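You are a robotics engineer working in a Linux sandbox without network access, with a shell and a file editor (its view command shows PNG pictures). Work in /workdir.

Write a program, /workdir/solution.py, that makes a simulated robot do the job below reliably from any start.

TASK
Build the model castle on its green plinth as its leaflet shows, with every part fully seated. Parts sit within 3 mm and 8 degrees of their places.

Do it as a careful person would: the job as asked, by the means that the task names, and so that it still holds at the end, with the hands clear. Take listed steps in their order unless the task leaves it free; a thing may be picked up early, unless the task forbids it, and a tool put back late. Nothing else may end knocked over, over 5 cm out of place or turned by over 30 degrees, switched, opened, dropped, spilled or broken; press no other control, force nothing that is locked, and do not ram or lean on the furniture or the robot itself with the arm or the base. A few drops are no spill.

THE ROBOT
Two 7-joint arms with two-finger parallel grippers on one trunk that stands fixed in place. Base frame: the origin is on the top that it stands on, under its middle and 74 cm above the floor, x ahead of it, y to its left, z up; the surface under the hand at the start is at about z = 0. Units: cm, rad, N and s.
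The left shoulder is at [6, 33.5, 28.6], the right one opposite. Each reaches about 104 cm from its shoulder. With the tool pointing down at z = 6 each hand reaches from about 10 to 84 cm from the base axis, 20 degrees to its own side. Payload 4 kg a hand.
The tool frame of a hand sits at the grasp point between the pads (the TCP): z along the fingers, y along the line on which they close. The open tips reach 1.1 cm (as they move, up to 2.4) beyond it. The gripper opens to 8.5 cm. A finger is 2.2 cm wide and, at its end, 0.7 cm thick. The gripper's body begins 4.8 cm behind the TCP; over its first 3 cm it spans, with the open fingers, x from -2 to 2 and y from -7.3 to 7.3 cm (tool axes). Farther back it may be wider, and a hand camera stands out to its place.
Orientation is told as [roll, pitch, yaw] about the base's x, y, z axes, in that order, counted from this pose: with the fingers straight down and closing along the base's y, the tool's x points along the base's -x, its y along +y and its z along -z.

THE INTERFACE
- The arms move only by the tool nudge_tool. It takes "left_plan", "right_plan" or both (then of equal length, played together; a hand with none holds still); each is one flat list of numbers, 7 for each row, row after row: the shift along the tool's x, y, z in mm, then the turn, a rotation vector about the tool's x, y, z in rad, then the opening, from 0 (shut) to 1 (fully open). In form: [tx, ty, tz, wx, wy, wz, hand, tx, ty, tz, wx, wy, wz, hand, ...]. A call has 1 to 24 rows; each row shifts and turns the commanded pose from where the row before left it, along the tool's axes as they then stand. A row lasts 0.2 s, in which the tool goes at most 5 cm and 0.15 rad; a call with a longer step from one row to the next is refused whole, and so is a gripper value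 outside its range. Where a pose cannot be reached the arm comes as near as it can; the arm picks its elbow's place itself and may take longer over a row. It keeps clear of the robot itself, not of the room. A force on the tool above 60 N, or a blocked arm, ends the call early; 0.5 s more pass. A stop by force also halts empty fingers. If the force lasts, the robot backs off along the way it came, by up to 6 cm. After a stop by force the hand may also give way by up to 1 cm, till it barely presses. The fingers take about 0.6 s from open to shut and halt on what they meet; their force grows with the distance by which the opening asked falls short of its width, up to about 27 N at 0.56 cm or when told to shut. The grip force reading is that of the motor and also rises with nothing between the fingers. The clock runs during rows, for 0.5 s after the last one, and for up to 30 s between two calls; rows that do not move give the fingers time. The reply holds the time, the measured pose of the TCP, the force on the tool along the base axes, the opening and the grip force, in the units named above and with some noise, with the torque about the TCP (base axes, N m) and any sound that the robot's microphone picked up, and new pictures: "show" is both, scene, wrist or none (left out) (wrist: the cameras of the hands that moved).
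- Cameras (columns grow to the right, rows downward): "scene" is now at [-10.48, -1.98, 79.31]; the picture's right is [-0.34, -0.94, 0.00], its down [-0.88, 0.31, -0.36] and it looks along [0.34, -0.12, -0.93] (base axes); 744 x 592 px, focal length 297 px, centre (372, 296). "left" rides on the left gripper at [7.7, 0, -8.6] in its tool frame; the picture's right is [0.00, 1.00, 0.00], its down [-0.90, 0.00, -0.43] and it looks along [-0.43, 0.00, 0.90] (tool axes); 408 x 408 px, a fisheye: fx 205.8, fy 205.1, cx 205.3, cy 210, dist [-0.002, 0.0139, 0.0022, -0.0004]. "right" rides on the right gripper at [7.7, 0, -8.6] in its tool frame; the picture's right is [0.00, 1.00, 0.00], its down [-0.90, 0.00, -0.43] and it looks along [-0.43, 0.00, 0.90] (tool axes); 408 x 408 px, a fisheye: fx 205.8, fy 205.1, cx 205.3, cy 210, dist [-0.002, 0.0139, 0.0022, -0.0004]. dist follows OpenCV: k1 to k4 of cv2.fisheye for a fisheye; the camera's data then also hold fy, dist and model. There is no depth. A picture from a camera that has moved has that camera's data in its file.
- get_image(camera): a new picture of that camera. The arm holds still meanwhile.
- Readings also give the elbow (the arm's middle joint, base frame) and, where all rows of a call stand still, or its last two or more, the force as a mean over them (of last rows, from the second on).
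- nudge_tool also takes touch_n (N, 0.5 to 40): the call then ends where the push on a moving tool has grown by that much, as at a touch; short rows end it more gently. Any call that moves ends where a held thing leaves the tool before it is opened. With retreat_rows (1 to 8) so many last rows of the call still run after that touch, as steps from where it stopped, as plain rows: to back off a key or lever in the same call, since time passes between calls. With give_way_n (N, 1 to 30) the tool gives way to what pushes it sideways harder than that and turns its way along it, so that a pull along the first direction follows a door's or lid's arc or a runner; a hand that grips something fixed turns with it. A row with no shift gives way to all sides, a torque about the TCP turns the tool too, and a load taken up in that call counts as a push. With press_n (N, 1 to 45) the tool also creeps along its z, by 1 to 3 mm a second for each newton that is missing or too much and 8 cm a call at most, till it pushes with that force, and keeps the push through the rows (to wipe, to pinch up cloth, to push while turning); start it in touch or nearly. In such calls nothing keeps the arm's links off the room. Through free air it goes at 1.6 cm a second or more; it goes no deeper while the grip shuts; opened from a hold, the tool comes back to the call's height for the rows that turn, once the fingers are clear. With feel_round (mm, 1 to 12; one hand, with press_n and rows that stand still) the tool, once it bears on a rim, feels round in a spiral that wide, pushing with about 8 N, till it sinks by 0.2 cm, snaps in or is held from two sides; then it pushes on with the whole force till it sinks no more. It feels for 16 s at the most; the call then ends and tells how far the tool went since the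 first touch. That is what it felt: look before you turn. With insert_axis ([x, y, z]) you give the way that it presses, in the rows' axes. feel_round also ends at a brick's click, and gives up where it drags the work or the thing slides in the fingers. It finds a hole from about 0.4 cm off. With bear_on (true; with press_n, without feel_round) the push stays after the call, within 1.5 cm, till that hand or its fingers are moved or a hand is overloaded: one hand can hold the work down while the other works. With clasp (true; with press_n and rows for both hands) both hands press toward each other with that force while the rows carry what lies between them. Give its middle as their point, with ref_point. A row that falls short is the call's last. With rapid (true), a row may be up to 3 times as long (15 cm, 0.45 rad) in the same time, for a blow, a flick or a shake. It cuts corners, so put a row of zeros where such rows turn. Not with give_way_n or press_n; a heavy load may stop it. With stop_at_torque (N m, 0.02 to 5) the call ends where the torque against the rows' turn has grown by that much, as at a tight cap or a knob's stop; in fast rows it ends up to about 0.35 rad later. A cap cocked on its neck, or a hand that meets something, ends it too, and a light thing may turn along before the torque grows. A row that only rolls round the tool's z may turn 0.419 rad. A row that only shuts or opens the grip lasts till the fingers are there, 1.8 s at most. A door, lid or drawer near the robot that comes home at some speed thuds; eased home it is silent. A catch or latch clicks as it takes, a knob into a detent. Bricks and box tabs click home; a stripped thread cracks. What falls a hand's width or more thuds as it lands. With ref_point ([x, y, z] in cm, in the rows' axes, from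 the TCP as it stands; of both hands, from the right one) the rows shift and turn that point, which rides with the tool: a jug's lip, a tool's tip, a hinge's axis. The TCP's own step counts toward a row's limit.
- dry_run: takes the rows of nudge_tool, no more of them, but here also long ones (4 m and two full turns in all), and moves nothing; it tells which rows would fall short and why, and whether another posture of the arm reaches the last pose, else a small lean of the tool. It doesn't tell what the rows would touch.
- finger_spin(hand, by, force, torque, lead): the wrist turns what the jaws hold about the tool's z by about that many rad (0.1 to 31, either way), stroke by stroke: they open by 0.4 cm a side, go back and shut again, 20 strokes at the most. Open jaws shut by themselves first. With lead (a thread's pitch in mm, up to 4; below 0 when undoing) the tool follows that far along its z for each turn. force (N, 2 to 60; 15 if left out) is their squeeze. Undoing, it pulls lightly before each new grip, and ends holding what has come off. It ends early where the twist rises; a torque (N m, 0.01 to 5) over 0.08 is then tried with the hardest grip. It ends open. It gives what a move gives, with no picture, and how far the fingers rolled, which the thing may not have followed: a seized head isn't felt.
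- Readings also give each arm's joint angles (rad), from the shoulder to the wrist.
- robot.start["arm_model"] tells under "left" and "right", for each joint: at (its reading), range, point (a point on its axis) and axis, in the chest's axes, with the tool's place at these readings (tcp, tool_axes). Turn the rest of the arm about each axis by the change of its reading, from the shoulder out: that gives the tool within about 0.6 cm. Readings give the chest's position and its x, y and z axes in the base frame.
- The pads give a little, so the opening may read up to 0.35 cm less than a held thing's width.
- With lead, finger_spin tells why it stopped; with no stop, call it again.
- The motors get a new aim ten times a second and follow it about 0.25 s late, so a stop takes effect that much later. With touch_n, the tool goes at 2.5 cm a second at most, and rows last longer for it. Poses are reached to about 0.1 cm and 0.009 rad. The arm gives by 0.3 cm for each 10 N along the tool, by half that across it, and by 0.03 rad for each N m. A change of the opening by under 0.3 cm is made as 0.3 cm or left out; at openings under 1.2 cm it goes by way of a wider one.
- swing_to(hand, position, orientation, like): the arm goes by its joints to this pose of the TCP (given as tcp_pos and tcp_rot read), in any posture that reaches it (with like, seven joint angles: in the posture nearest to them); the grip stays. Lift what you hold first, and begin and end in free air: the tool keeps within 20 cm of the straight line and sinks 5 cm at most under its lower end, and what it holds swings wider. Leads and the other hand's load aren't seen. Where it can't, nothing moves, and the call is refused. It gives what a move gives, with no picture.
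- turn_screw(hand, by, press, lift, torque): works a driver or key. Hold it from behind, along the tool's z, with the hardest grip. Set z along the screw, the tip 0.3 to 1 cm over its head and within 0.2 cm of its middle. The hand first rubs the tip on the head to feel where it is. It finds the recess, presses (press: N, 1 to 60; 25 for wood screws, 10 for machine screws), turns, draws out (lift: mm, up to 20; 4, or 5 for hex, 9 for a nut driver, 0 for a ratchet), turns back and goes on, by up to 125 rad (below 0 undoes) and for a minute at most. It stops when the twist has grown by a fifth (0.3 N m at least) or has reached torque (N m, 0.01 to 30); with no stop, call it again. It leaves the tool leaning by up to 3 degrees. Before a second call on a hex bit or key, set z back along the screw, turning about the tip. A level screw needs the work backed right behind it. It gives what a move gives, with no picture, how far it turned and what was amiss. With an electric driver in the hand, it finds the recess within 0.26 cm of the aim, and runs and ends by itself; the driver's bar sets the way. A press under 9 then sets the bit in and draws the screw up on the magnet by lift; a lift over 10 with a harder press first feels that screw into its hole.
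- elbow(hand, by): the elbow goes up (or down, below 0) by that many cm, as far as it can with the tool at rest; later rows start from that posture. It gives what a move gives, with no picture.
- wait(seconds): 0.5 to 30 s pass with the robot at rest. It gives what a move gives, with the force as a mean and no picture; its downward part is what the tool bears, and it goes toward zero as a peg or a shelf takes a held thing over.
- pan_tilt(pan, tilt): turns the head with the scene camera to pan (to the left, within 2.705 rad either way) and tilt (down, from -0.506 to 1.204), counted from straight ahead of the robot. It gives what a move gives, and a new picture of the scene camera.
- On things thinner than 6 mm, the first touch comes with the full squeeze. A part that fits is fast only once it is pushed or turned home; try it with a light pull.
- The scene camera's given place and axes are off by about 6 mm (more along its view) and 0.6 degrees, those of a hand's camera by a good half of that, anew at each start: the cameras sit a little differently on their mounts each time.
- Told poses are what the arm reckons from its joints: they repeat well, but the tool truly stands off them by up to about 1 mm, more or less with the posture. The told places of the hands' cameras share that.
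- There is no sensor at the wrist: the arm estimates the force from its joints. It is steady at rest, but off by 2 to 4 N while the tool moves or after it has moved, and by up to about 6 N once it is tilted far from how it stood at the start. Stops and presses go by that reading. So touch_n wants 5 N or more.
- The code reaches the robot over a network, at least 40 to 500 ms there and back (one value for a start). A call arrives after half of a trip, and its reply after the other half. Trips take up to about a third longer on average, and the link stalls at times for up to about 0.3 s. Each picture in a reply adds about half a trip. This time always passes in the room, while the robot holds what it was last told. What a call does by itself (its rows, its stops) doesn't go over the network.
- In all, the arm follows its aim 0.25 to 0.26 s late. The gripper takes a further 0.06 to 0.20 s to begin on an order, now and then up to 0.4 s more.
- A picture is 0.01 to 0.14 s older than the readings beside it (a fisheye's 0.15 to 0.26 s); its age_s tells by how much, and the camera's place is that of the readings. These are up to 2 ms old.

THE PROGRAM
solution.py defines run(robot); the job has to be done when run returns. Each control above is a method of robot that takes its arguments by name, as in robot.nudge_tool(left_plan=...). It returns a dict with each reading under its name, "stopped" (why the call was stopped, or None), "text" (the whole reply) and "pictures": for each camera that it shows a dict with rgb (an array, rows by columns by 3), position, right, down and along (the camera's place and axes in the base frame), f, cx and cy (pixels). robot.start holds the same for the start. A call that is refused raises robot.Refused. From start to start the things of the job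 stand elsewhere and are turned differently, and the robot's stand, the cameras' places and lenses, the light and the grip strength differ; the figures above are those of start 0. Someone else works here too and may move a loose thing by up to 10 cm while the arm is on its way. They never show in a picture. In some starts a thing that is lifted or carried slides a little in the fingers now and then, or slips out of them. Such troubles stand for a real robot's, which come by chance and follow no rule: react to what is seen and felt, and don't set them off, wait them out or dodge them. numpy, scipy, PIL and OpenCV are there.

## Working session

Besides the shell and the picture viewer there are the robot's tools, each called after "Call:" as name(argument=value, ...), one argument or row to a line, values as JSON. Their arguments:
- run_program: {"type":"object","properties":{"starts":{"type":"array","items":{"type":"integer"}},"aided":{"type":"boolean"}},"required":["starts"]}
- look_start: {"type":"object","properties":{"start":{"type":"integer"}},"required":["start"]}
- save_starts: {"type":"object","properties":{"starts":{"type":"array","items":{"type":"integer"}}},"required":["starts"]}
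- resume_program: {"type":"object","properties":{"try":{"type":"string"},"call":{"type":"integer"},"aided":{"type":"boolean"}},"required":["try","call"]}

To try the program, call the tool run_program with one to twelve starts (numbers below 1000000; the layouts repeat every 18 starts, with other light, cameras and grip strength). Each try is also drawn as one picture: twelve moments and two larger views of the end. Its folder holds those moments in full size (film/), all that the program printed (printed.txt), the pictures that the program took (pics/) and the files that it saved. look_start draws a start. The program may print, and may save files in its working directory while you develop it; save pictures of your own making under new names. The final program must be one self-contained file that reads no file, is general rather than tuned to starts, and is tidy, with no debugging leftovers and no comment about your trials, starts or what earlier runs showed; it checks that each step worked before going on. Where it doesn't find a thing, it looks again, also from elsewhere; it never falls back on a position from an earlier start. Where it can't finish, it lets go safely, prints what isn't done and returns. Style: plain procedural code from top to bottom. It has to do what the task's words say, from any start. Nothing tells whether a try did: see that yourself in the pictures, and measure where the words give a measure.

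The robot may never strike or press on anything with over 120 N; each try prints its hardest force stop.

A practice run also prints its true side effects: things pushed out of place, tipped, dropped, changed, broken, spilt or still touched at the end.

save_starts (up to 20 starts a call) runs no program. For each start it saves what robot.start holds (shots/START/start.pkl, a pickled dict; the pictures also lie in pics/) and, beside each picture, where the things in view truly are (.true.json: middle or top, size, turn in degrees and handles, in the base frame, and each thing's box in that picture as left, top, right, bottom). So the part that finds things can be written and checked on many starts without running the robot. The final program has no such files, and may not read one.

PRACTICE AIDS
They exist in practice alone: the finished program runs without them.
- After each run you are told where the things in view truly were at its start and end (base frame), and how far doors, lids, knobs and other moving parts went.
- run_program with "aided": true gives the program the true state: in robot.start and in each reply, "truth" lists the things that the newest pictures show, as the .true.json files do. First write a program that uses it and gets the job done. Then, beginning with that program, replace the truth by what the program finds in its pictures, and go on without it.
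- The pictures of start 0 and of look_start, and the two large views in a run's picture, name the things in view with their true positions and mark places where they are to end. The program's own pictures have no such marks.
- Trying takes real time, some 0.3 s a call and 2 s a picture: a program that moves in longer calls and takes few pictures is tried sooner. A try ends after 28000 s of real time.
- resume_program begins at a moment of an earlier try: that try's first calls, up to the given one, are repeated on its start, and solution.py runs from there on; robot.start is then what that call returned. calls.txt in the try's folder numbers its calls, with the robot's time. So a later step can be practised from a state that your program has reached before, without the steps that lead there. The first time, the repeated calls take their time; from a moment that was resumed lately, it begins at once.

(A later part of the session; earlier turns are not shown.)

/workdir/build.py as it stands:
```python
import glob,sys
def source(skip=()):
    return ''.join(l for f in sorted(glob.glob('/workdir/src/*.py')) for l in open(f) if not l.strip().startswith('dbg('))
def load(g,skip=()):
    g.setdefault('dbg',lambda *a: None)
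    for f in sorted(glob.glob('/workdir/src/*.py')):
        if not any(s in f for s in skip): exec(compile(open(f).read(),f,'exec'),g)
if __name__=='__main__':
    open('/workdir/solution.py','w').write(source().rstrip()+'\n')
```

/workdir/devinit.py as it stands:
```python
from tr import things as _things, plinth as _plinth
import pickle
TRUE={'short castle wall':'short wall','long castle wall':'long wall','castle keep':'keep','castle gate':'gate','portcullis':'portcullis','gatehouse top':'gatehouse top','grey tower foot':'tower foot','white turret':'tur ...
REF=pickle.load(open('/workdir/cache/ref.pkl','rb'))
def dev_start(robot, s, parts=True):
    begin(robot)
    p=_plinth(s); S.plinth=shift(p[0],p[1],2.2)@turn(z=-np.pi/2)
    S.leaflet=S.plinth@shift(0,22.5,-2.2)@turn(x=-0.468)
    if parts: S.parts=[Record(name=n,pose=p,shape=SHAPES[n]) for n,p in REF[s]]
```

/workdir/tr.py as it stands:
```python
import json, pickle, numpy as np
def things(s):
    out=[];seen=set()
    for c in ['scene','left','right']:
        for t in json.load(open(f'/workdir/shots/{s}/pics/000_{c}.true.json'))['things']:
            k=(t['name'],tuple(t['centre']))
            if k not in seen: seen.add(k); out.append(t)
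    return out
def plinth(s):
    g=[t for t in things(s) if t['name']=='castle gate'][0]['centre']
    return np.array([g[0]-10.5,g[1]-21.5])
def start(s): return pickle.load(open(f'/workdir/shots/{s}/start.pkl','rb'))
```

```bash
cd /workdir && cat src/60_planning.py src/90_main.py
```

```text
# ---------------------------------------------------------------- choosing grips

STAND_OFF = 5.0  # how far back along its fingers a hand waits before and after a grip
PLAY = 1.6  # how much wider than a part the fingers open to take it
LET_GO = 0.7  # and to leave it


def grips(shape):
    """Ways to hold a shape, the firm ones first: the tool's pose in the shape's frame and the width."""
    found = []
    for rank, (axis, width) in enumerate(shape.pinches):
        closing = np.eye(3)[axis]
        a, b = np.delete(np.eye(3), axis, 0)
        middle = np.array([0, 0, width / 2 if axis == Z else shape.middle[2]])
        steps = np.arange(-90, 91)[:, None] * 0.1
        face = (middle + (steps * a)[:, None] + steps * b).reshape(-1, 3)
        face = face[np.logical_and(*[inside(shape.solids, face + closing * s * (width / 2 - 0.01)) for s in (1, -1)])]
        boxes = hand_boxes(width + 0.2)
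        for angle in np.arange(24 // (shape.turns if axis == Z else 1)) * np.pi / 12:
            for y in (closing, -closing)[:2 if axis == Z or shape.turns == 1 else 1]:
                z = np.cos(angle) * a + np.sin(angle) * b
                x = np.cross(y, z)
                across, along = (face - face.mean(0)) @ x, (face - face.mean(0)) @ z
                for side, depth in product((0, 0.7, -0.7, 1.5, -1.5, 4, -4, 7, -7), (0.22, 0.5, 0.75, 1.1, 1.6, 2.3, 3.1)):
                    under = abs(across - side) < 1.1
                    tip = along[under].min(initial=99) + depth
                    pressed = under & (along < tip)
                    if (pressed & (abs(across - side) < 0.85)).sum() < 15:
                        continue
                    pose = frame(x, y, z, face.mean(0) + side * x + (tip - tip_reach(width)) * z)
                    lever, spot = np.sqrt(face[pressed].var(0).sum()), face[pressed].mean(0)
                    cost = (0.1 * rank + 0.1 / min(lever, 0.85) + 0.15 / min(depth, 2.3) + 0.04 * norm(spot - middle)
                            + 0.2 * abs(across[pressed].mean() - side))
                    if box_gap(boxes, pose, shape.skin) > 0.05:
                        found.append(Record(pose=pose, width=width, cost=cost))
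    return sorted(found, key=lambda grip: grip.cost)


def symmetries(shape):
    return [turn(z=2 * np.pi * k / shape.turns) for k in range(shape.turns)]


def slant(pose):
    """How far a tool's fingers are from pointing straight down."""
    return np.arccos(np.clip(-pose[2, 2], -1, 1))


def access(hand, part):
    """A test of whether a hand can come to a pose, open or shut there and leave, with the other one parked."""
    other = OTHER[hand]
    points = np.vstack([room_points([part]), arm_points(other, posture_at(other, PARKED_JOINTS), bare=True)])
    tree, known = cKDTree(points), {}

    def works(pose, width, wider, margin):
        boxes = hand_boxes(width, wider)
        back, lifted = pose @ shift(z=-STAND_OFF), shift(z=STAND_OFF) @ pose
        key = tuple(np.round(pose[:3] / (0.05, 0.05, 0.05, 4)).ravel())
        if key not in known:
            known[key] = Record(near=points[tree.query_ball_point(apply(pose, (0, 0, -10)), 20)], reached=None)
        if known[key].reached is False or ground_gap(boxes, pose) < min(margin - 0.15, 0.18):
            return False
        if any(box_gap(boxes, p, known[key].near) < margin for p in (pose, pose @ shift(z=-2), back, lifted)):
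            return False
        if known[key].reached is None:
            known[key].reached = not (dead_end(hand, back) or dead_end(hand, lifted)) and bool(
                reach(hand, back, tree, (pose, lifted)))
        return known[key].reached

    return works


def seat_of(step):
    """Where the part of a step belongs."""
    _, base, place, _ = STEPS[step]
    return (S.plinth if base is None else S.built[base].pose) @ place


def placing(works, part, step, grip, steepest):
    """The turn in which a part in this grip can be lowered into its seat, or None."""
    if slant(grip.pose) > steepest:
        return None
    for margin in (0.8, 0.2, 0.0)[:3 if holder_of(part) else 2]:
        for spin in symmetries(part.shape):
            if works(seat_of(step) @ spin @ grip.pose, grip.width, grip.width + LET_GO, margin):
                return spin
    return None


def free_spots(part):
    """Poses in which a part could stand upright on level ground with room all round, the best first."""
    radius = norm(part.shape.skin[:, :2]).max()
    spots = np.array([on_table(u, v, 0) for u in np.arange(-44, 45, 2) for v in np.arange(-16, 21, 2)])
    rim = np.array([(x, y, 0) for x in (-1, 1) for y in (-1, 1)]) * (radius + 1)
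    points = room_points([part])
    room = cKDTree(points[(points[:, 2] > BOARD_TOP) & (points[:, 2] < 20), :2]).query(spots[:, :2])[0] - radius
    shoulders = np.min([norm(spots - (6, SIDE[hand] * 33, 0)) for hand in HANDS], 0)
    level = np.ptp(ground(spots[:, None] + rim), axis=1) == 0
    cost = 0.05 * norm(spots - S.plinth[:3, 3]) - np.minimum(room, 7) - 0.4 * np.minimum(shoulders, 27)
    chosen = []
    for k in np.argsort(cost):
        if level[k] and room[k] > 1.5 and all(norm(spots[k] - spot) > 7 for spot in chosen):
            chosen.append(spots[k])
    return [shift(*spot + UP * ground(spot)) @ turn(z=k * np.pi / 4) for spot in chosen[:6] for k in range(8)]


def setting_down(works, spots, grip):
    """One of the poses in which a part in this grip can be stood on the table, or None."""
    if slant(grip.pose) < 1.15:
        for pose in spots:
            if works(pose @ grip.pose, grip.width, grip.width + PLAY, 0.8):
                return pose
    return None


def hands_apart(giving, taking):
    """Whether two hands can hold a part in these grips at once, the second coming and the first leaving."""
    if giving.pose[:3, 2] @ taking.pose[:3, 2] > 0.3:
        return False
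    points = apply(giving.pose, box_points(hand_boxes(giving.width, giving.width + LET_GO), 0.6))
    boxes = hand_boxes(taking.width, taking.width + PLAY)
    leaving, coming = -giving.pose[:3, 2], taking.pose[:3, 2]
    return all(box_gap(boxes, taking.pose, points + way * far) > 0.4
               for way, far in ((coming, 0), (coming, 1.5), (coming, 3), (leaving, 1.5), (leaving, 3)))


def meeting(part, holds):
    """A pose in free air at which both hands can hold a part, each with its tool as holds tells; or None."""
    points = room_points([part])
    tree = cKDTree(points)
    square = turn(*swing(unit(holds["right"][:3, 2] - holds["left"][:3, 2]), np.eye(3)[1]))
    beside = S.plinth[1, 3] - np.copysign(17, S.plinth[1, 3])
    for spot, yaw in product([(32, beside, 22), (32, 0, 30)], (0, 0.4, -0.4)):
        poses = [shift(*spot) @ turn(z=yaw) @ turn(y=k * np.pi / 6) @ square @ shift(*-part.shape.middle) for k in range(12)]
        for pose in sorted(poses, key=lambda pose: sum(slant(pose @ hold) - (pose @ hold)[2, 0] / 3 for hold in holds.values())):
            arms = {}
            for hand, hold in holds.items():
                at, back = pose @ hold, pose @ hold @ shift(z=-STAND_OFF)
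                if slant(at) < 1.8 and box_gap(hand_boxes(FULL_OPENING), at, points) > 2.5:
                    arms[hand] = not (dead_end(hand, at) or dead_end(hand, back)) and reach(hand, at, tree, [back])
            if len(arms) == 2 and all(arms.values()):
                return pose
    return None


def handing_over(hand, part, giving, receiving):
    """The other hand's grip and the pose at which it can take over a part in this grip, or None."""
    tries = 0
    for grip in receiving:
        for spin in symmetries(part.shape)[::max(part.shape.turns // 8, 1)]:
            taking = Record(pose=spin @ grip.pose, width=grip.width)
            if tries < 3 and hands_apart(giving, taking):
                tries += 1
                pose = meeting(part, {hand: giving.pose, OTHER[hand]: taking.pose})
                if pose is not None:
                    return taking, pose
    return None


def ways_on(part, step):
    """What can be done with a part once it is held, from the best to the last resort.

    Each way is an action and a test that gives, for a hand and a grip, what the action needs, or None.
    """
    works, spots = {hand: access(hand, part) for hand in HANDS}, free_spots(part)
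    stands = part.name not in HOLDERS

    def place(steepest):
        return lambda hand, grip: placing(works[hand], part, step, grip, steepest)

    def set_down(hand, grip):
        return setting_down(works[hand], spots, grip) if stands else None

    @cache
    def receiving(hand, straight):
        good = (g for g in part.shape.grips if (slant(g.pose) < 0.1) == straight and slant(g.pose) < 1.1
                and (place(0.6)(hand, g) is not None or set_down(hand, g) is not None))
        return list(islice(good, 6 if straight else 40))

    def hand_over(straight):
        return lambda hand, grip: handing_over(hand, part, grip, receiving(OTHER[hand], straight))

    return works, [("place", place(0.3)), ("set down", set_down), ("place", place(0.9)),
                   ("hand over", hand_over(True)), ("hand over", hand_over(False))]


def plan_pick(part, step, at_hand=None):
    """The hand and the grip to take a part with, so that it can be brought on to its seat; or None."""
    works, ways = ways_on(part, step)
    picks = []
    for hand, grip, spin in product(HANDS, part.shape.grips, symmetries(part.shape)):
        pose = part.pose @ spin @ grip.pose
        if slant(pose) < 1.15:
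            far = norm(pose[:2, 3] - (6, SIDE[hand] * 33))
            cost = grip.cost + 0.3 * slant(pose) + 0.6 * slant(grip.pose) + 0.003 * abs(far - 40) - 0.15 * (hand == at_hand)
            picks += [Record(hand=hand, grip=grip, spin=spin, pose=pose, play=play, margin=margin, cost=cost + extra)
                      for play, margin, extra in ((PLAY, 0.6, 0), (1.0, 0.35, 0.2), (0.7, 0.15, 1.0))]
    picks.sort(key=lambda pick: pick.cost)
    for last_resort in (False, True):
        for action, test in ways:
            dead_ends = set()
            for pick in picks:
                key, width = (pick.hand, id(pick.grip)), pick.grip.width
                if key in dead_ends or (pick.margin < 0.2 or pick.grip.cost > 1.0) != last_resort:
                    continue
                if action != "hand over" and slant(pick.grip.pose) > 1.15:
                    continue
                if works[pick.hand](pick.pose, width, min(width + pick.play, FULL_OPENING), pick.margin):
                    if test(pick.hand, pick.grip) is not None:
                        return Record(hand=pick.hand, pose=pick.spin @ pick.grip.pose, width=width, play=pick.play,
                                      margin=pick.margin, action=action, cost=pick.grip.cost)
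                    dead_ends.add(key)
    return None


# ---------------------------------------------------------------- the job

def begin(robot):
    """Takes over the robot and what it tells of itself."""
    S.robot, S.reading = robot, robot.start
    S.arm_model = {hand: {key: np.array(value) for key, value in robot.start["arm_model"][hand].items()}
                   for hand in HANDS}
    S.chest, S.robot_points = np.array(robot.start["chest position"]), robot_points()
    S.command = {hand: tool(hand) for hand in HANDS}
    S.camera_place = {hand: apply(inv(tool(hand)), robot.start["pictures"][hand]["position"]) for hand in HANDS}
    S.grip, S.held = dict.fromkeys(HANDS, 1.0), dict.fromkeys(HANDS)
    S.mount = {camera: np.eye(4) for camera in (*HANDS, "scene")}
    S.wood, S.parts, S.holders, S.built, S.dead_ends = {}, [], [], {}, []


def survey():
    """Finds the plinth and the leaflet, calibrates the cameras and gives views of the whole table."""
    for pans in ((0.3, -0.3), (0.0, 0.7, -0.7), (0.15, -0.15)):
        views = overview(pans)
        S.plinth = find_plinth(views)
        if S.plinth is not None:
            break
        for hand in HANDS:
            move(hand, shift(-4, SIDE[hand] * 4) @ S.command[hand])
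    else:
        raise Trouble("the plinth was not found")
    S.leaflet = find_leaflet(views)
    close = []
    for hand in HANDS:
        park(OTHER[hand])
        close += view_plinth(hand)
    views = view_table()
    park("left")
    views += overview((0.3, -0.3))
    S.plinth = find_plinth(close)
    calibrate(close + views)
    measure_wood(close + views)
    S.leaflet = find_leaflet(views)
    return close + views


def take_stock(views):
    """Finds all the parts of the kit."""
    S.parts = [Record(name=name, shape=SHAPES[name], pose=None, last_seen=None, searches=0) for name, *_ in STEPS]
    S.holders = [Record(shape=HOLDERS[p.name], pose=None, part=p) for p in S.parts if p.name in HOLDERS]
    found = find_parts(Counter(p.name for p in S.parts), views, S.plinth[:2, 3] - (32, 56), (66, 112))
    adopt(S.parts, found, views)
    dbg('stock', [round(f.rating, 2) for f in found])


def fetch(step):
    """Takes up a part for a step."""
    choices = [p for p in loose_parts() if p.name == STEPS[step][0] and p.pose is not None]
    plans = [(part, plan_pick(part, step)) for part in choices]
    plans = [(part, pick) for part, pick in plans if pick]
    if not plans:
        S.dead_ends = []
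        for part in choices:
            inspect(HANDS[int(centre(part)[1] < 0)], part)
        raise Trouble(f"no {STEPS[step][0]} can be reached")
    part, pick = min(plans, key=lambda plan: plan[1].cost)
    inspect(pick.hand, part)
    if to_look_for(step):
        return
    pick = plan_pick(part, step, pick.hand) if part.pose is not None else None
    if pick is None:
        raise Trouble(f"the {part.name} can't be taken")
    dbg('pick', pick.hand, pick.action, pick.width, pick.cost, pick.margin, slant(pick.pose), slant(part.pose @ pick.pose))
    take(part, pick)


def bring_on(hand, step):
    """Does the best thing that can be done with the part in a hand; one that keeps failing is gripped anew."""
    part = S.held[hand]
    regrip = part.failures >= (5 if part.name in HOLDERS else 2)
    for action, test in ways_on(part, step)[1]:
        how = None if action == "place" and regrip else test(hand, Record(pose=inv(part.in_hand), width=part.width))
        if how is not None:
            dbg('action', action)
            if action == "place":
                return insert(hand, part, step, how)
            return set_down(hand, part, how) if action == "set down" else hand_over(hand, part, *how)
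    dbg('action', 'aside')
    return lay_aside(hand)


def steps_left():
    return [step for step in range(len(STEPS)) if step not in S.built]


def to_look_for(step):
    """A lost part that is worth a search now, or None; one that a step needs is worth more searches."""
    needed = not any(p.name == STEPS[step][0] and p.pose is not None for p in loose_parts())
    return next((p for p in loose_parts() if p.pose is None and p.searches < (5 if needed and p.name == STEPS[step][0] else 2)), None)


def work_on(step):
    """Does the next thing that a step of the leaflet needs."""
    hand, lost = next((hand for hand in HANDS if S.held[hand]), None), to_look_for(step)
    if hand:
        bring_on(hand, step)
    elif lost:
        find_lost(lost)
    else:
        fetch(step)
    if not steps_left():
        check_castle(hand, S.built)


def build():
    """Carries out the leaflet's steps in their order, trying again where something goes wrong."""
    tries = Counter()
    while steps_left() and tries[steps_left()[0]] < 24:
        step = steps_left()[0]
        if not tries[step]:
            dbg('STEP', step, STEPS[step][0])
            S.dead_ends = []
        tries[step] += 1
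        try:
            work_on(step)
        except Trouble as trouble:
            print(f"{STEPS[step][0]}: {trouble}")
            with suppress(Trouble):
                recover()


def clear_away():
    """Puts down what a hand still holds and takes the hands away from the castle."""
    for hand in HANDS * 2:
        with suppress(Trouble):
            recover()
            if S.held[hand]:
                lay_aside(hand)
            park(hand)


def run(robot):
    for shape in SHAPES.values():
        shape.templates, shape.grips = list(templates(shape)), grips(shape)
    begin(robot)
    try:
        take_stock(survey())
    except Trouble as trouble:
        print(f"Nothing is built: {trouble}")
        return
    build()
    clear_away()
    print("Not done: " + ", ".join(STEPS[step][0] for step in steps_left()) if steps_left() else "The castle is built.")
```

```bash
cd /workdir && cat src/70_handling.py devrun.py
```

```text
# ---------------------------------------------------------------- keeping track of the parts

def loose_parts():
    return [p for p in S.parts if not any(p is q for q in (*S.built.values(), *S.held.values()))]


def holder_of(part):
    return next((hand for hand in HANDS if S.held[hand] is part), None)


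def lose(part, where):
    part.pose, part.last_seen, part.views, part.searches = None, where, [], 0


def note_holder(part):
    """Where a part that can't stand alone is seen standing, there is its holder."""
    for holder in S.holders:
        if holder.part is part and abs(part.pose[2, 2]) > 0.9:
            foot = apply(part.pose, UP * part.shape.middle[2]) * (1, 1, 0)
            holder.pose = shift(*foot + UP * ground(foot)) @ turn(z=np.arctan2(part.pose[1, 0], part.pose[0, 0]))


def things_near(point, without):
    """The shapes and poses of what may hide something at a point."""
    return [(p.shape, p.pose) for p in S.parts + S.holders
            if p is not without and p.pose is not None and norm(centre(p) - point) < 14]


def views_round(hand, point, count=3, turn_by=0.0, out=11.0, height=23.0):
    """Close views of a point from several sides."""
    park(OTHER[hand])
    views, toward = [], np.arctan2(*(tool(hand)[:2, 3] - point[:2])[::-1]) + turn_by
    for k in range(count):
        for aside, far, up in ((0, out, 0), (0.6, out, 0), (-0.6, out, 0), (0, 4, 2), (0, out, 7)):
            angle = toward + 2 * np.pi * k / count + aside
            eye = np.r_[point[:2] + far * np.array([np.cos(angle), np.sin(angle)]), height + up]
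            view = look_from(hand, eye, point)
            if view:
                views.append(view)
                break
    return views


def recheck(views, point):
    """Fits the loose parts round a point anew; one that the views don't confirm counts as lost."""
    for part in loose_parts():
        if part.pose is not None and norm(centre(part) - point) < 15:
            seen, others = nearest_views(views, centre(part), 7), things_near(centre(part), part)
            if len(seen) >= 2:
                again = Record(**vars(part))
                best_fit(again, [part.pose], seen, others)
                rate(again, seen, others)
                dbg('recheck', part.name, part.rating, again.rating, again.support, centre(again) - centre(part), truth_error(part))
                if again.rating < 0.72 * min(part.rating, 0.7):
                    lose(part, centre(part))
                elif norm(centre(again) - centre(part)) > 0.3:
                    part.pose, part.views = again.pose, []


def adopt(lost, found, views):
    """Gives lost parts the poses of those that were found."""
    for find in found:
        if find.rating > LEAST_RATING:
            part = next(p for p in lost if p.pose is None and p.name == find.name)
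            part.pose, part.rating, part.support = find.pose, find.rating, find.support
            part.views = nearest_views(views, centre(part), 4)
            note_holder(part)


def find_lost(part):
    """Looks for a part whose place is unknown: where it was last seen, then all over the table."""
    part.searches += 1
    if part.searches <= 2 and part.last_seen is not None:
        spot = part.last_seen * (1, 1, 0)
        hand = HANDS[int(spot[1] < 0) ^ (part.searches == 2)]
        if S.built and part.searches == 1 and norm(spot - S.plinth[:3, 3]) < 20:
            check_castle(hand, S.built)
        views = views_round(hand, spot, 5, part.searches, height=26)
        recheck(views, spot)
        corner, size = spot[:2] - 20, (40, 40)
    else:
        views = view_table(offset=(-3, 7)[part.searches % 2])
        corner, size = S.plinth[:2, 3] - TABLE_SIZE[::-1] / 2, TABLE_SIZE[::-1]
    lost, known = [p for p in loose_parts() if p.pose is None], [p for p in S.parts if p.pose is not None]
    found = find_parts(Counter(p.name for p in lost), views, corner, size, known) if views else []
    dbg('search', part.searches, [(f.name, f.rating, centre(f), truth_error(f)) for f in found])
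    adopt(lost, found, views)


def inspect(hand, part):
    """Looks closely at a part and at what stands round it."""
    middle = centre(part)
    views = views_round(hand, middle)
    recheck(views, middle)
    if part.pose is not None:
        part.views = views + part.views[:4]
        polish(part, part.views, things_near(middle, part))
        at_rest = settled(part.shape, part.pose)
        if distance(part.shape, part.pose, at_rest) < 0.25:
            part.pose = at_rest
        note_holder(part)
        dbg('inspected', part.name, len(views), part.rating, part.support, centre(part) - middle, truth_error(part))


# ---------------------------------------------------------------- taking and leaving

# How a part may have slid between the pads: along the tool's x and z, and turned about its y.
SLIDES = sorted(product((0, 0.5, -0.5), (0, 0.5, 1.0, -0.4), (0, 0.17, -0.17, 0.35, -0.35)), key=np.count_nonzero)[:40]
LOOSE_HOLD = (0.3, 0.04, 0.3, 0.006, 0.1, 0.008), (6, 5, 4, 3, 2, 2)


def hold(hand, part, in_hand):
    """Notes that a hand holds a part, and where that sits in the tool's frame."""
    S.held[hand], part.width, part.views = part, opening(hand), []
    part.in_hand = part.as_taken = in_hand
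    part.failures = 0


def fit_hold(hand, views, slides, spread, reaches):
    """Fits a held part, which the pads leave free to slide and to turn about their axis; gives its pose."""
    part, at = S.held[hand], tool(hand)
    others = things_near(centre(part), part)
    fits = [fit_pose(part.shape, at @ shift(x=x, z=z) @ turn(y=angle) @ part.as_taken, views, spread, reaches, others,
                     axes=at[:3, :3]) for x, z, angle in slides]
    return max(fits, key=lambda fit: fit.support + 0.3 * coloured(part.shape, fit.pose, views, others))


def refine_hold(hand, view):
    """Corrects a held part's place by the hand's own view, which tells little about depth and tilt.

    Tells whether the part looks as if it had slid.
    """
    part, at = S.held[hand], tool(hand)
    part.pose = at @ part.as_taken
    near = fit_hold(hand, [view], SLIDES[:1], (0.1, 0.04, 0.015, 0.004, 0.015, 0.005), (4, 3, 2, 2))
    free = fit_hold(hand, [view], SLIDES[:9], *LOOSE_HOLD)
    apart = np.median(norm(project(view, apply(free.pose, part.shape.skin)) - project(view, apply(near.pose, part.shape.skin))))
    dbg('hold', part.name, near.support, free.support, apart, (inv(at) @ near.pose)[:3, 3] - part.as_taken[:3, 3], truth_error(part, near.pose), show=(view, [(part.shape, near.pose), (part.shape, free.pose)]))
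    part.pose, part.in_hand = near.pose, inv(at) @ near.pose
    return apart > 2 and free.support > 1.25 * near.support


def measure_hold(hand, views):
    """Finds a held part by views from both hands; tells whether it has slid."""
    part, at = S.held[hand], tool(hand)
    part.pose = at @ part.as_taken
    fit = fit_hold(hand, views, SLIDES, *LOOSE_HOLD)
    slid = distance(part.shape, fit.pose, part.pose) > 0.25
    dbg('SLID' if slid else 'measured', fit.support, distance(part.shape, fit.pose, part.pose), truth_error(part), truth_error(part, fit.pose), show=(views[-1], [(part.shape, part.pose), (part.shape, fit.pose)]))
    if slid:
        part.pose, part.as_taken = fit.pose, inv(at) @ fit.pose
    part.in_hand, part.width = part.as_taken, opening(hand)
    return slid


def side_view(hand):
    """A view of a held part from the other hand, as nearly along the line between the pads as can be; or None."""
    at, target = tool(hand), centre(S.held[hand])
    toward = unit((6, -SIDE[hand] * 33, target[2]) - target)
    ways = [unit(np.array([np.cos(a), np.sin(a), rise])) for a in np.arange(16) * np.pi / 8 for rise in (0.45, 0.8)]
    for way in sorted(ways, key=lambda way: -abs(way @ at[:3, 1]) - 0.3 * way @ toward):
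        sight = np.linspace(target + 3 * way, target + 20 * way, 18)
        if abs(way @ at[:3, 1]) > 0.45 and box_gap(hand_boxes(opening(hand))[-3:], at, sight) > 1:
            view = look_from(OTHER[hand], sight[-1], target)
            if view:
                return view
    return None


def feel_toward(hand, goal, step=0.2):
    """Moves slowly till the tool meets something; tells how far it stayed short of the goal."""
    play(hand, line(S.command[hand], goal, step=step), touch_n=6)
    return norm(tool(hand)[:3, 3] - goal[:3, 3])


def close_on(hand, part, grip):
    """Goes from the stand-off to a grip on a part and shuts the fingers; tells where the part then sits."""
    start, goal = S.command[hand], part.pose @ grip.pose
    move(hand, goal @ shift(z=-STAND_OFF * 0.8))
    short = feel_toward(hand, goal, step=0.45)
    if short < 0.35:
        set_fingers(hand, 0)
    dbg('closed', short, bool(S.reading['stopped']), opening(hand), grip.width, S.reading[hand + '_force'])
    if short >= 0.35 or abs(opening(hand) - grip.width + 0.05) > min(0.4, grip.width * 0.6):
        set_fingers(hand, max(grip.width + LET_GO, opening(hand) + 0.4))
        move(hand, start, step=1.5)
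        raise Trouble(f"the {hand} hand did not get hold of the {part.name}")
    off = inv(tool(hand)) @ goal
    return shift(x=off[0, 3], z=off[2, 3]) @ turn(y=rotvec(off)[1]) @ inv(grip.pose)


def take(part, pick):
    """Picks a part up."""
    hand, goal = pick.hand, part.pose @ pick.pose
    park(OTHER[hand])
    set_fingers(hand, pick.width + pick.play)
    travel(hand, goal @ shift(z=-STAND_OFF), [goal, shift(z=STAND_OFF) @ goal], margin=min(pick.margin, 1.0))
    view, others = photograph(hand), things_near(centre(part), part)
    now = fit_pose(part.shape, part.pose, [view], (0.15, 0.15, 0.01, 0.005, 0.005, 0.03), (6, 4, 3, 2), others)
    colour = coloured(part.shape, now.pose, [view], others)
    dbg('before grip', now.support, colour, apply(now.pose, part.shape.middle) - centre(part), truth_error(part, now.pose), show=(view, [(part.shape, now.pose)]))
    if now.support + 0.3 * colour < 0.6 * min(part.rating, 0.7) or distance(part.shape, now.pose, part.pose) > 0.5:
        part.views = []
        raise Trouble(f"the {part.name} is not where it was seen")
    part.pose = by_pennant(part, now.pose, [view])
    try:
        hold(hand, part, close_on(hand, part, pick))
    except Trouble:
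        part.views = []
        S.dead_ends.append((hand, goal @ shift(z=-STAND_OFF)))
        raise
    move(hand, shift(z=STAND_OFF) @ S.command[hand], step=1.0)


def let_go(hand, wider):
    """Opens the fingers and draws them back."""
    set_fingers(hand, opening(hand) + wider)
    S.held[hand] = None
    move(hand, S.command[hand] @ shift(z=-STAND_OFF), step=1.5)


def carry_over(hand, part, pose, height):
    """Brings a held part to some height over a pose."""
    park(OTHER[hand])
    goal = pose @ inv(part.in_hand)
    travel(hand, shift(z=height) @ goal, [goal, goal @ shift(z=-STAND_OFF)], margin=1.0)


def set_down(hand, part, pose):
    """Sets a held part on the table."""
    carry_over(hand, part, pose, STAND_OFF)
    feel_toward(hand, shift(z=-0.6) @ pose @ inv(part.in_hand), step=0.3)
    part.pose = settled(part.shape, tool(hand) @ part.in_hand)
    let_go(hand, PLAY)


def lay_aside(hand):
    """Puts a held part down on a free spot just as it hangs, with the tool pointing down."""
    part = S.held[hand]
    for spot in free_spots(part):
        at = pointing_down(spot[:3, 3], np.arctan2(spot[1, 0], spot[0, 0]))
        lowest = min(hovering(part.shape, at @ part.in_hand), ground_gap(hand_boxes(part.width), at) - 0.3)
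        at = shift(z=-lowest) @ at
        if find_route(hand, shift(z=STAND_OFF) @ at, [at], margin=1.0, tidy=False):
            return set_down(hand, part, at @ part.in_hand)
    go_home(hand)
    raise Trouble(f"there is no room for the {part.name}")


def hand_over(giver, part, grip, pose):
    """Passes a held part to the other hand."""
    taker = OTHER[giver]
    park(taker)
    goal = pose @ inv(part.in_hand)
    travel(giver, goal, [goal @ shift(z=-STAND_OFF)])
    part.pose = tool(giver) @ part.in_hand
    goal = part.pose @ grip.pose
    set_fingers(taker, grip.width + PLAY)
    travel(taker, goal @ shift(z=-STAND_OFF), [goal], margin=0.4)
    views = [photograph(giver), photograph(taker)]
    measure_hold(giver, views)
    part.pose = fit_pose(part.shape, part.pose, views, (0.15, 0.15, 0.15, 0.02, 0.02, 0.02), (4, 3, 2)).pose
    dbg('offered', truth_error(part), show=(views[1], [(part.shape, part.pose)]))
    hold(taker, part, close_on(taker, part, grip))
    let_go(giver, LET_GO)
    park(giver)


def recover():
    """After a mishap: backs the hands away from whatever they are near."""
    S.command = {hand: tool(hand) for hand in HANDS}
    for hand in sorted(HANDS, key=lambda hand: S.held[hand] is not None):
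        at = tool(hand)
        if box_gap(hand_boxes(opening(hand)), at, obstacles(hand)) < 2.5 or at[2, 3] < 14:
            feel_toward(hand, shift(z=STAND_OFF) @ at if S.held[hand] else at @ shift(z=-STAND_OFF), step=0.5)


# ---------------------------------------------------------------- seating a part

SEATED = 0.25  # how far over its seat a part may seem to be when it is down
SEARCH = [radius * np.array([np.cos(k * 2.4), np.sin(k * 2.4), 0]) for k, radius in enumerate([0, 0, *np.linspace(0.05, 0.15, 6)])]


def fit_plinth(views):
    return fit_pose(PLINTH, S.plinth, views, (0.2, 0.2, 0.015, 0.0005, 0.0005, 0.006), (6, 4, 3, 2),
                    things_near(S.plinth[:3, 3], None))


def sight_plinth(views):
    """Fits the plinth anew; the board that bears it is loose, and the castle goes with it."""
    fit = fit_plinth(views)
    drift = fit.pose @ inv(S.plinth)
    dbg('plinth', fit.support, fit.pose[:3, 3] - S.plinth[:3, 3], 1000 * rotvec(drift)[2])
    S.plinth = fit.pose
    for part in S.built.values():
        part.pose = drift @ part.pose


def sight_seat(hand, step, from_aside=False):
    """Finds the held part and its seat in one view, so that the camera's errors are the same for both.

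    Where the part may have slid, the other hand takes a second view.
    """
    view, below, part = photograph(hand), STEPS[step][1], S.held[hand]
    in_question = refine_hold(hand, view)
    sight_plinth([view])
    if below is not None:
        base = S.built[below]
        fit = fit_pose(base.shape, base.pose, [view], (0.05, 0.05, 0.015, 0.002, 0.002, 0.004), (3, 2, 2),
                       things_near(centre(base), base), prior=seat_of(below))
        dbg('base', fit.support, apply(fit.pose, base.shape.middle) - apply(seat_of(below), base.shape.middle))
        base.pose = fit.pose
    second = side_view(hand) if from_aside and (in_question or part.failures or part.name in HOLDERS) else None
    if second:
        second.told = S.plinth @ inv(fit_plinth([second]).pose) @ second.told
        slid = measure_hold(hand, [view, second])
        park(OTHER[hand])
        if slid and distance(part.shape, part.pose, tool(hand) @ part.planned) > 0.5:
            raise Trouble(f"the {part.name} has slid in the {hand} hand")


def insert(hand, part, step, spin):
    """Lowers a held part into its seat, aiming by the hand's camera and by touch."""
    _, below, _, depth = STEPS[step]

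    def aim(height, aside=0):
        return shift(*UP * height + aside) @ seat_of(step) @ spin @ inv(part.in_hand)

    def press(**options):
        play(hand, [S.command[hand]] * 3, press_n=12, insert_axis=(-tool(hand)[2, :3]).tolist(), **options)

    def over_seat():
        return apply(inv(seat_of(step)), (tool(hand) @ part.in_hand)[:3, 3])[2]

    skyline = max([PLINTH_TOP + 1] + [apply(p.pose, p.shape.skin)[:, 2].max() for p in S.built.values()])
    hover, part.planned = skyline + 2.5 - seat_of(step)[2, 3], part.in_hand
    carry_over(hand, part, seat_of(step) @ spin, hover)
    sight_seat(hand, step, from_aside=True)
    move(hand, aim(hover))
    height = depth
    for attempt, aside in enumerate(SEARCH if part.failures else SEARCH[:2]):
        if feel_toward(hand, aim(height + 0.7), step=0.5) > 0.4:
            break
        sight_seat(hand, step)
        move(hand, aim(height + 0.35, aside))
        feel_toward(hand, aim(-0.3, aside), step=0.15)
        dbg('touch', attempt, apply(inv(seat_of(step)), (tool(hand) @ part.in_hand)[:3, 3]), S.reading[hand + '_force'], bool(S.reading['stopped']), truth_error(part, None, step))
        if over_seat() > depth + 0.35:
            break
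        if over_seat() > SEATED - 0.1:
            press()
            dbg('pressed', over_seat(), S.reading[hand + '_force'], truth_error(part, None, step))
        if over_seat() > depth - 0.15 and below is None and attempt % 3 == 2:
            press(feel_round=2)
            dbg('felt', over_seat(), bool(S.reading['stopped']), truth_error(part, None, step))
        height = over_seat()
        if height < SEATED:
            part.pose, S.built[step] = seat_of(step), part
            let_go(hand, LET_GO)
            if astray(step, [photograph(hand)]) is not None:
                check_castle(hand, [step])
            return
        if abs(height - depth) < 0.2:  # it stands on the rim, which tells how far it sticks out of the fingers
            part.as_taken, height = inv(tool(hand)) @ shift(z=depth - height) @ tool(hand) @ part.as_taken, depth
    part.failures += 1
    feel_toward(hand, shift(z=hover - over_seat()) @ S.command[hand], step=0.5)
    raise Trouble(f"the {part.name} does not go in")


def astray(step, views):
    """Where the views show the part of a step if that is not its seat; else None."""
    part, seat = S.built[step], seat_of(step)
    others = things_near(centre(part), part)
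    seated = fit_pose(part.shape, seat, views, (0.05, 0.05, 0.02, 0.004, 0.004, 0.01), (3, 2, 2), others)
    starts = [seat, shift(z=0.6) @ seat] + [seat @ shift(z=0.3) @ turn(*lean) for lean in np.vstack([np.eye(3), -np.eye(3)]) * 0.12]
    spread, limit = ((0.08, 0.08, 0.3, 0.05, 0.05, 0.05), 0.28) if len(views) == 1 else ((0.3, 0.3, 0.3, 0.1, 0.1, 0.1), 0.35)
    free = max((fit_pose(part.shape, start, views, spread, (5, 4, 3, 2), others) for start in starts), key=lambda fit: fit.support)
    off = norm(apply(free.pose, part.shape.middle) - apply(seat, part.shape.middle))
    pennant = by_pennant(part, free.pose, views)
    twist = abs(rotvec(inv(seat) @ pennant)[2]) if part.shape.turns == 1 else 0
    dbg('seat', step, len(views), seated.support, free.support, off, distance(part.shape, free.pose, seat), coloured(part.shape, seat, views, others), twist, truth_error(part, None, step), show=(views[0], [(part.shape, seated.pose), (part.shape, free.pose)]))
    if seated.support < 0.2 or twist > 0.09 or off > limit and free.support > 1.1 * seated.support:
        return pennant
    return None


def unbuild(step):
    """Counts the part of a step, and all that rests on it, as loose again."""
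    part = S.built.pop(step)
    part.views = []
    for later in list(S.built):
        if later in S.built and STEPS[later][1] == step:
            unbuild(later)


def check_castle(hand, steps):
    """Looks at the castle from all round; parts that are not in their seats count as loose again.

    A part that bears another is partly hidden, and is in its seat if that one is.
    """
    views = views_round(hand, S.plinth[:3, 3] + 3 * UP, 4, out=14, height=27)
    if len(views) < 3:
        views += views_round(OTHER[hand], S.plinth[:3, 3] + 3 * UP, 4, out=14, height=27)
    sight_plinth(views)
    for step in sorted(steps, reverse=True):
        hidden = any(later > step and STEPS[later][1] in (step, STEPS[step][1] or -1) for later in S.built)
        pose = None if hidden or step not in S.built else astray(step, views)
        if pose is not None:
            dbg('UNSEATED', step)
            print(f"the {STEPS[step][0]} is not in its seat")
            S.built[step].pose = pose
            unbuild(step)
"""dev harness: from devrun import run"""
import sys,os,time,pickle,traceback; sys.path.insert(0,'/workdir')
os.environ.setdefault('OMP_NUM_THREADS','1'); os.environ.setdefault('OPENBLAS_NUM_THREADS','1')
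import build as _build, dev
import numpy as np
OPT=dict(cached=True,steps=None,overlay=True)
_f=None; _t0=time.time(); _n=[0]
def _fmt(a):
    if isinstance(a,(float,np.floating)): return '%.2f'%a
    if isinstance(a,np.ndarray) and a.ndim==1: return '['+' '.join(('%.2f' if abs(a).max()>0.06 else '%.3f')%x for x in a)+']'
    if isinstance(a,(list,tuple)): return '('+' '.join(_fmt(x) for x in a)+')'
    return str(a)
def dbg(*a,show=None):
    global _f
    if _f is None: _f=open('dbg.txt','w')
    tag=''
    if show is not None and OPT['overlay']:
        os.makedirs('ov',exist_ok=True); _n[0]+=1; v,things=show; tag=' <ov%d>'%_n[0]
        pickle.dump(({k:x for k,x in vars(v).items() if k!='smooth'},[(next((n for n,q in SHAPES.items() if q is sh),'plinth'),p) for sh,p in things],dict(S.mount),S.plinth,dict(S.wood),
            [(p.name,p.pose) for p in S.parts],S.robot.truth,{h:(tool(h),opening(h)) for h in HANDS}),open('ov/%d.pkl'%_n[0],'wb'))
    _f.write('%4d %4.0f | '%(S.robot.n,time.time()-_t0)+' '.join(_fmt(x) for x in a)[:400]+tag+'\n'); _f.flush()
_build.load(globals())
exec(open('/workdir/devinit.py').read())
def truth_of(part,pose):
    c=apply(pose,part.shape.middle)
    T=[t for t in S.robot.truth if TRUE.get(t['name'])==part.name]
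    return min(T,key=lambda t:norm(t['centre']-c)) if T else None
def truth_error(part,pose=None,step=None):
    pose=seat_of(step) if step is not None else part.pose if pose is None else pose
    t=truth_of(part,pose)
    if t is None: return 'T?'
    e=apply(pose,part.shape.middle)-t['centre']
    yaw=np.degrees(np.arctan2(pose[1,0],pose[0,0])); tilt=np.degrees(np.arccos(np.clip(pose[2,2],-1,1)))
    return 'T%s yaw%+.0f tilt %.0f/%s'%('['+' '.join('%.2f'%x for x in e)+']',wrap(yaw-t['yaw'],360/min(part.shape.turns,4)) if part.shape.turns<5 else 0,tilt,t['tilt'])
_real_run,_survey,_find_parts=run,survey,find_parts
def _load(s):
    V,st=pickle.load(open('/workdir/cache/survey%d.pkl'%(s%18),'rb'))
    for k in ('plinth','mount','wood','leaflet'): setattr(S,k,st[k])
    for v in V: v.smooth=cv2.GaussianBlur(np.float32(v.rgb),(0,0),.6)
    return V
def survey():
    s=START
    if OPT['cached'] and 36<=s<54 and os.path.exists('/workdir/cache/survey%d.pkl'%(s%18)):
        V=_load(s); park('left'); park('right'); return V
    V=_survey()
    if 36<=s<54:
        W=[Record(**{k:x for k,x in vars(v).items() if k!='smooth'}) for v in V]
        pickle.dump((W,{k:getattr(S,k) for k in ('plinth','mount','wood','leaflet')}),open('/workdir/cache/survey%d.pkl'%(s%18),'wb'))
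    return V
def run(robot):
    global START
    START=int(os.getcwd().split('start')[-1])
    try: _real_run(dev.Log(robot))
    except Exception:
        dbg('CRASH',traceback.format_exc()[-380:]); print(traceback.format_exc()[-250:]); dump_state('crash.pkl')
    print('built',len(S.built),'calls',S.robot.n,'real',round(time.time()-_t0))
def dump_state(name):
    def strip(p): return {k:x for k,x in vars(p).items() if k not in('shape','views')}
    idx=lambda q: next((i for i,p in enumerate(S.parts) if p is q),None)
    st={k:x for k,x in vars(S).items() if k not in('robot','parts','holders','held','built','reading')}
    pickle.dump((st,{k:x for k,x in S.reading.items() if k!='pictures'},[strip(p) for p in S.parts],[(next(n for n,q in HOLDERS.items() if q is h.shape),h.pose) for h in S.holders],
        {h:idx(p) for h,p in S.held.items()},{k:idx(p) for k,p in S.built.items()}),open(name,'wb'))
def load_state(name):
    st,S.reading,parts,holders,held,built=pickle.load(open(name,'rb')); vars(S).update(st)
    S.parts=[Record(shape=SHAPES[p['name']],views=[],**p) for p in parts]; S.holders=[Record(shape=HOLDERS[n],pose=p) for n,p in holders]
    S.held={h:None if i is None else S.parts[i] for h,i in held.items()}; S.built={k:S.parts[i] for k,i in built.items()}
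def _trouble_init(self,*a):
    Exception.__init__(self,*a)
    if isinstance(getattr(S,'robot',None),dev.Log): dbg('TROUBLE',*a); dump_state('state%d.pkl'%S.robot.n)
Trouble.__init__=_trouble_init
def prepare():
    c='/workdir/cache/grips.pkl'; import hashlib,inspect as I
    key=hashlib.md5((open('/workdir/src/10_shapes.py').read()+open('/workdir/src/60_planning.py').read().split('def symmetries')[0]+open('/workdir/src/40_arm.py').read().split('def tip_reach')[1].split('def box_points')[0]).encode()).hexdigest()
    try: k,G=pickle.load(open(c,'rb')); assert k==key
    except Exception:
        G={n:_grips(sh) for n,sh in SHAPES.items()}; pickle.dump((key,G),open(c+str(os.getpid()),'wb')); os.replace(c+str(os.getpid()),c)
    for n,sh in SHAPES.items(): sh.grips=G[n]
_grips=grips
def grips(shape):
    if not hasattr(shape,'grips'): prepare()
    return shape.grips
```

```bash
cd /workdir && ls runs | tail -12 && grep -n "swing\|TROUBLE" runs/020_start44/dbg.txt | cut -c1-220 | head -20; cat fake.py; cat t3.py; cat summ.py
```

```text
018_start37
018_start38
018_start40
018_start41
018_start42
019_start36
020_start38
020_start39
020_start40
020_start41
020_start43
020_start44
1:   2   15 | swing right [0.95 0.15 0.46 1.86 -0.08 1.14 0.09]
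92: 161  522 | swing right [0.81 0.14 0.31 1.86 -0.05 1.13 0.07]
96: 172  542 | swing left [-0.29 0.30 -1.07 1.83 0.29 1.18 -0.32]
113: 196  610 | swing right [-0.14 0.23 -0.83 1.83 0.18 1.15 -0.20]
131: 226  686 | TROUBLE the right hand did not get there: no way
140: 238  721 | swing right [0.78 0.14 0.26 1.86 -0.04 1.14 0.05]
147: 255  763 | swing left [0.84 0.15 0.33 1.85 -0.05 1.14 0.06]
161: 280  828 | swing right [0.98 0.15 0.50 1.86 -0.08 1.15 0.10]
183: 315  917 | swing left [0.25 0.17 -0.35 1.84 0.07 1.14 -0.07]
202: 349 1005 | swing left [2.75 -0.25 2.06 1.87 0.24 1.16 -0.23]
203: 350 1006 | TROUBLE the left hand did not get there: no way
205: 351 1008 | swing left [2.75 -0.24 2.06 1.87 0.24 1.16 -0.23]
206: 352 1009 | TROUBLE the left hand did not get there: no way
208: 353 1011 | swing left [2.74 -0.24 2.05 1.88 0.23 1.15 -0.21]
209: 354 1011 | TROUBLE the left hand did not get there: no way
211: 355 1013 | swing left [2.76 -0.25 2.06 1.87 0.24 1.16 -0.24]
212: 356 1014 | TROUBLE the left hand did not get there: no way
214: 357 1016 | swing left [2.75 -0.25 2.06 1.87 0.24 1.16 -0.23]
215: 358 1017 | TROUBLE the left hand did not get there: no way
217: 359 1019 | swing left [2.73 -0.24 2.05 1.88 0.23 1.15 -0.21]
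"""Kinematic stand-in for the robot (development only); exec() after build.load."""
from tr import start as _start
class FakeRobot:
    class Refused(Exception): pass
    def __init__(s,n):
        s.start=_start(n); s.r={k:v for k,v in s.start.items() if k!='pictures'}; s.calls=0; s.rows=0
        s.q={h:np.array(s.start[h+'_joint angles']) for h in HANDS}; s.cmd={}
        for h in HANDS:
            p=shift(*s.r[h+'_tcp_pos']); p[:3,:3]=Rotation.from_euler('xyz',s.r[h+'_tcp_rot']).as_matrix(); s.cmd[h]=p@turn(y=np.pi)
    def nudge_tool(s,**kw):
        s.calls+=1; s.r=dict(s.r); s.r['stopped']=None; s.r['text']=''
        for h in HANDS:
            if h+'_plan' not in kw: continue
            R=np.array(kw[h+'_plan']).reshape(-1,7); assert len(R)<=24; s.rows+=len(R)
            for r in R:
                assert norm(r[:3])<=50 and norm(r[3:6])<=.15,r
                g=s.cmd[h]@shift(*r[:3]/10)@turn(*r[3:6]); globals().update(JOINT_MARGIN=0); P=follow(h,s.q[h],[g]); globals().update(JOINT_MARGIN=.08)
                if P is None: s.r['text']='out of reach'; break
                s.cmd[h]=g; s.q[h]=P[0].joints
            s.r[h+'_tcp_pos']=s.cmd[h][:3,3].copy(); s.r[h+'_tcp_rot']=Rotation.from_matrix((s.cmd[h]@turn(y=-np.pi))[:3,:3]).as_euler('xyz')
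            s.r[h+'_joint angles']=s.q[h]; s.r[h+'_grip_width']=R[-1,6]*8.5
        return s.r
    def swing_to(s,hand,position,orientation,like):
        h=hand; s.swings=getattr(s,'swings',0)+1; s.calls+=1; s.r=dict(s.r)
        s.q[h]=np.array(like); s.cmd[h]=arm_pose(h,s.q[h])[0]; s.r[h+'_tcp_pos']=np.array(position); s.r[h+'_tcp_rot']=orientation; s.r[h+'_joint angles']=s.q[h]; return s.r
    def elbow(s,**k): return s.r
    def get_image(s,camera): return {}
    def pan_tilt(s,**k): return s.r
from devrun import *
import devrun as D, sys
exec(open('fake.py').read().replace('globals().update','D.__dict__.update'))
D.dbg=lambda *a,**k:None
D.photograph=lambda c: Record(camera=c)
for s in map(int,sys.argv[1:]):
    r=FakeRobot(s); D.dev_start(r,s); out=[]; t=time.time()
    try:
        n=0
        for h in HANDS: park(OTHER[h]); n+=len(view_plinth(h))
        n2=len(view_table()); out+=[n,n2]
        for p in S.parts[::2]:
            for h in HANDS: out.append(len(views_round(h,centre(p))))
        for h in HANDS: park(h)
    except Trouble as e: out.append(str(e))
    print(s,S.plinth[:2,3].round(),out,joints_of('left').round(1)[[0,2]],joints_of('right').round(1)[[0,2]],r.rows,getattr(r,'swings',0),round(time.time()-t),flush=True)
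import sys,re,glob
for d in sorted(sum((glob.glob('runs/%s*'%a) for a in sys.argv[1:]),[])):
    try: L=open(d+'/dbg.txt').read().split('\n')
    except OSError: continue
    out=[]
    for l in L:
        b=l.split('| ',1)[-1]
        if b.startswith('STEP'): out.append(' | '+b.split()[1]+':')
        elif b.startswith('pick'): out.append(b.split()[1][0].upper())
        elif b.startswith('action'): out.append({'p':'','s':'D','h':'H','a':'A'}[b[7]])
        elif b.startswith('touch'): out.append('t')
        elif b.startswith('felt'): out.append('f')
        elif b.startswith('TROUBLE'): out.append('!')
        elif b.startswith('SLID'): out.append('~')
        elif b.startswith('UNSEAT'): out.append('U'+b.split()[1])
        elif b.startswith('swing'): out.append('@')
        elif b.startswith('search'): out.append('?')
    print(d[5:],''.join(out))
```

```bash
cd /workdir && sed -n '338,356p' runs/020_start44/calls.txt | cut -c1-260; sed -n '196,204p;220,232p' runs/020_start44/dbg.txt | cut -c1-200; cat dev.py; cat ed.py
```

```text
338 733.8 s nudge_tool
339 733.9 s get_image
340 737.6 s nudge_tool
341 739.1 s nudge_tool
342 739.2 s get_image
343 740.0 s nudge_tool
344 742.4 s nudge_tool
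345 744.0 s nudge_tool
346 745.6 s nudge_tool
347 751.5 s nudge_tool
348 754.3 s nudge_tool
349 755.7 s elbow
350 757.1 s nudge_tool
351 758.5 s nudge_tool
352 759.9 s nudge_tool
353 761.4 s nudge_tool
354 762.8 s nudge_tool
355 767.2 s nudge_tool
356 767.3 s get_image
 339  973 | recheck roof 0.91 0.98 0.69 [-0.00 -0.01 -0.07] T[0.09 -0.06 -0.01] yaw+0 tilt 2/0
 339  974 | inspected roof 3 0.99 0.69 [0.038 -0.038 0.011] T[0.13 -0.09 0.00] yaw+0 tilt 0/0
 339  976 | pick left place 4.80 0.78 0.60 0.26 0.26
 342  981 | before grip 0.68 0.93 [-0.18 -0.14 -0.00] T[-0.05 -0.23 -0.00] yaw+0 tilt 0/0 <ov52>
 345  987 | closed 0.05 False 4.80 4.80 (2.90 -1.00 0.00)
 346  990 | action place
 349 1005 | swing left [2.75 -0.25 2.06 1.87 0.24 1.16 -0.23]
 350 1006 | TROUBLE the left hand did not get there: no way
 350 1006 | action place
 362 1027 | base 0.61 [-0.028 -0.051 0.001]
 365 1032 | hold roof 0.60 0.63 0.38 [-0.17 -0.02 -0.01] T[-0.05 0.01 -0.05] yaw+0 tilt 0/0 <ov54>
 365 1032 | plinth 0.53 [-0.012 -0.026 0.001] -0.03
 365 1032 | base 0.42 [-0.048 -0.036 -0.001]
 367 1039 | touch 0 [0.021 0.031 -0.011] (1.40 1.20 2.60) True T[-0.08 0.01 0.02] yaw+0 tilt 0/0
 370 1043 | seat 12 1 0.58 0.63 0.09 0.44 0.94 0 T[-0.08 0.01 0.02] yaw+0 tilt 0/0 <ov55>
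 370 1043 | STEP 13 battlement
 379 1069 | recheck battlement 0.67 0.66 0.43 [0.02 0.03 -0.24] T[0.05 -0.03 0.17] yaw+0 tilt 14/15
 379 1069 | inspected battlement 3 0.64 0.43 [0.06 -0.01 -0.18] T[0.12 -0.04 -0.01] yaw+0 tilt 16/15
 379 1069 | pick right place 4.60 0.24 0.60 0.00 0.27
 382 1074 | before grip 0.50 0.70 [0.014 0.001 0.002] T[0.13 -0.04 -0.01] yaw-0 tilt 15/15 <ov56>
 385 1081 | closed 0.06 False 4.60 4.60 (0.00 0.10 0.90)
 386 1083 | action place
"""Logging proxy for the robot (development only)."""
import pickle, os, time
class Log:
    def __init__(s, robot, verbose=False):
        s._r=robot; s.start=robot.start; s.Refused=robot.Refused; s.log=[]; s.verbose=verbose
        s._f=open('log.pkl','wb'); s.n=0; s.truth=robot.start.get('truth',[]); s.time=0
        pickle.dump(('start',{},{k:v for k,v in robot.start.items() if k!='pictures'}),s._f)
    def __getattr__(s,name):
        f=getattr(s._r,name)
        def call(**kw):
            s.n+=1
            try: r=f(**kw)
            except s.Refused as e:
                pickle.dump((name,kw,{'refused':str(e)}),s._f); s._f.flush(); print('  [%d] REFUSED'%s.n,name,str(e)[:300]); raise
            pickle.dump((name,kw,{k:v for k,v in r.items() if k!='pictures'}),s._f); s._f.flush()
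            if r.get('truth'): s.truth=r['truth']
            s.time=r.get('time',s.time)
            return r
        return call
def read(run):
    out=[]
    with open(run+'/log.pkl','rb') as f:
        while True:
            try: out.append(pickle.load(f))
            except EOFError: return out
def sub(p,*pairs):
    import glob
    p=glob.glob('/workdir/src/%s*'%p)[0] if p.isdigit() else p
    s=open(p).read()
    for a,b in pairs:
        assert s.count(a)==1,(p,a,s.count(a))
        s=s.replace(a,b)
    open(p,'w').write(s)
def between(p,a,b,new):
    import glob
    p=glob.glob('/workdir/src/%s*'%p)[0]
    s=open(p).read(); i=s.index(a); j=s.index(b,i+1) if b else len(s)
    open(p,'w').write(s[:i]+new+s[j:])
```

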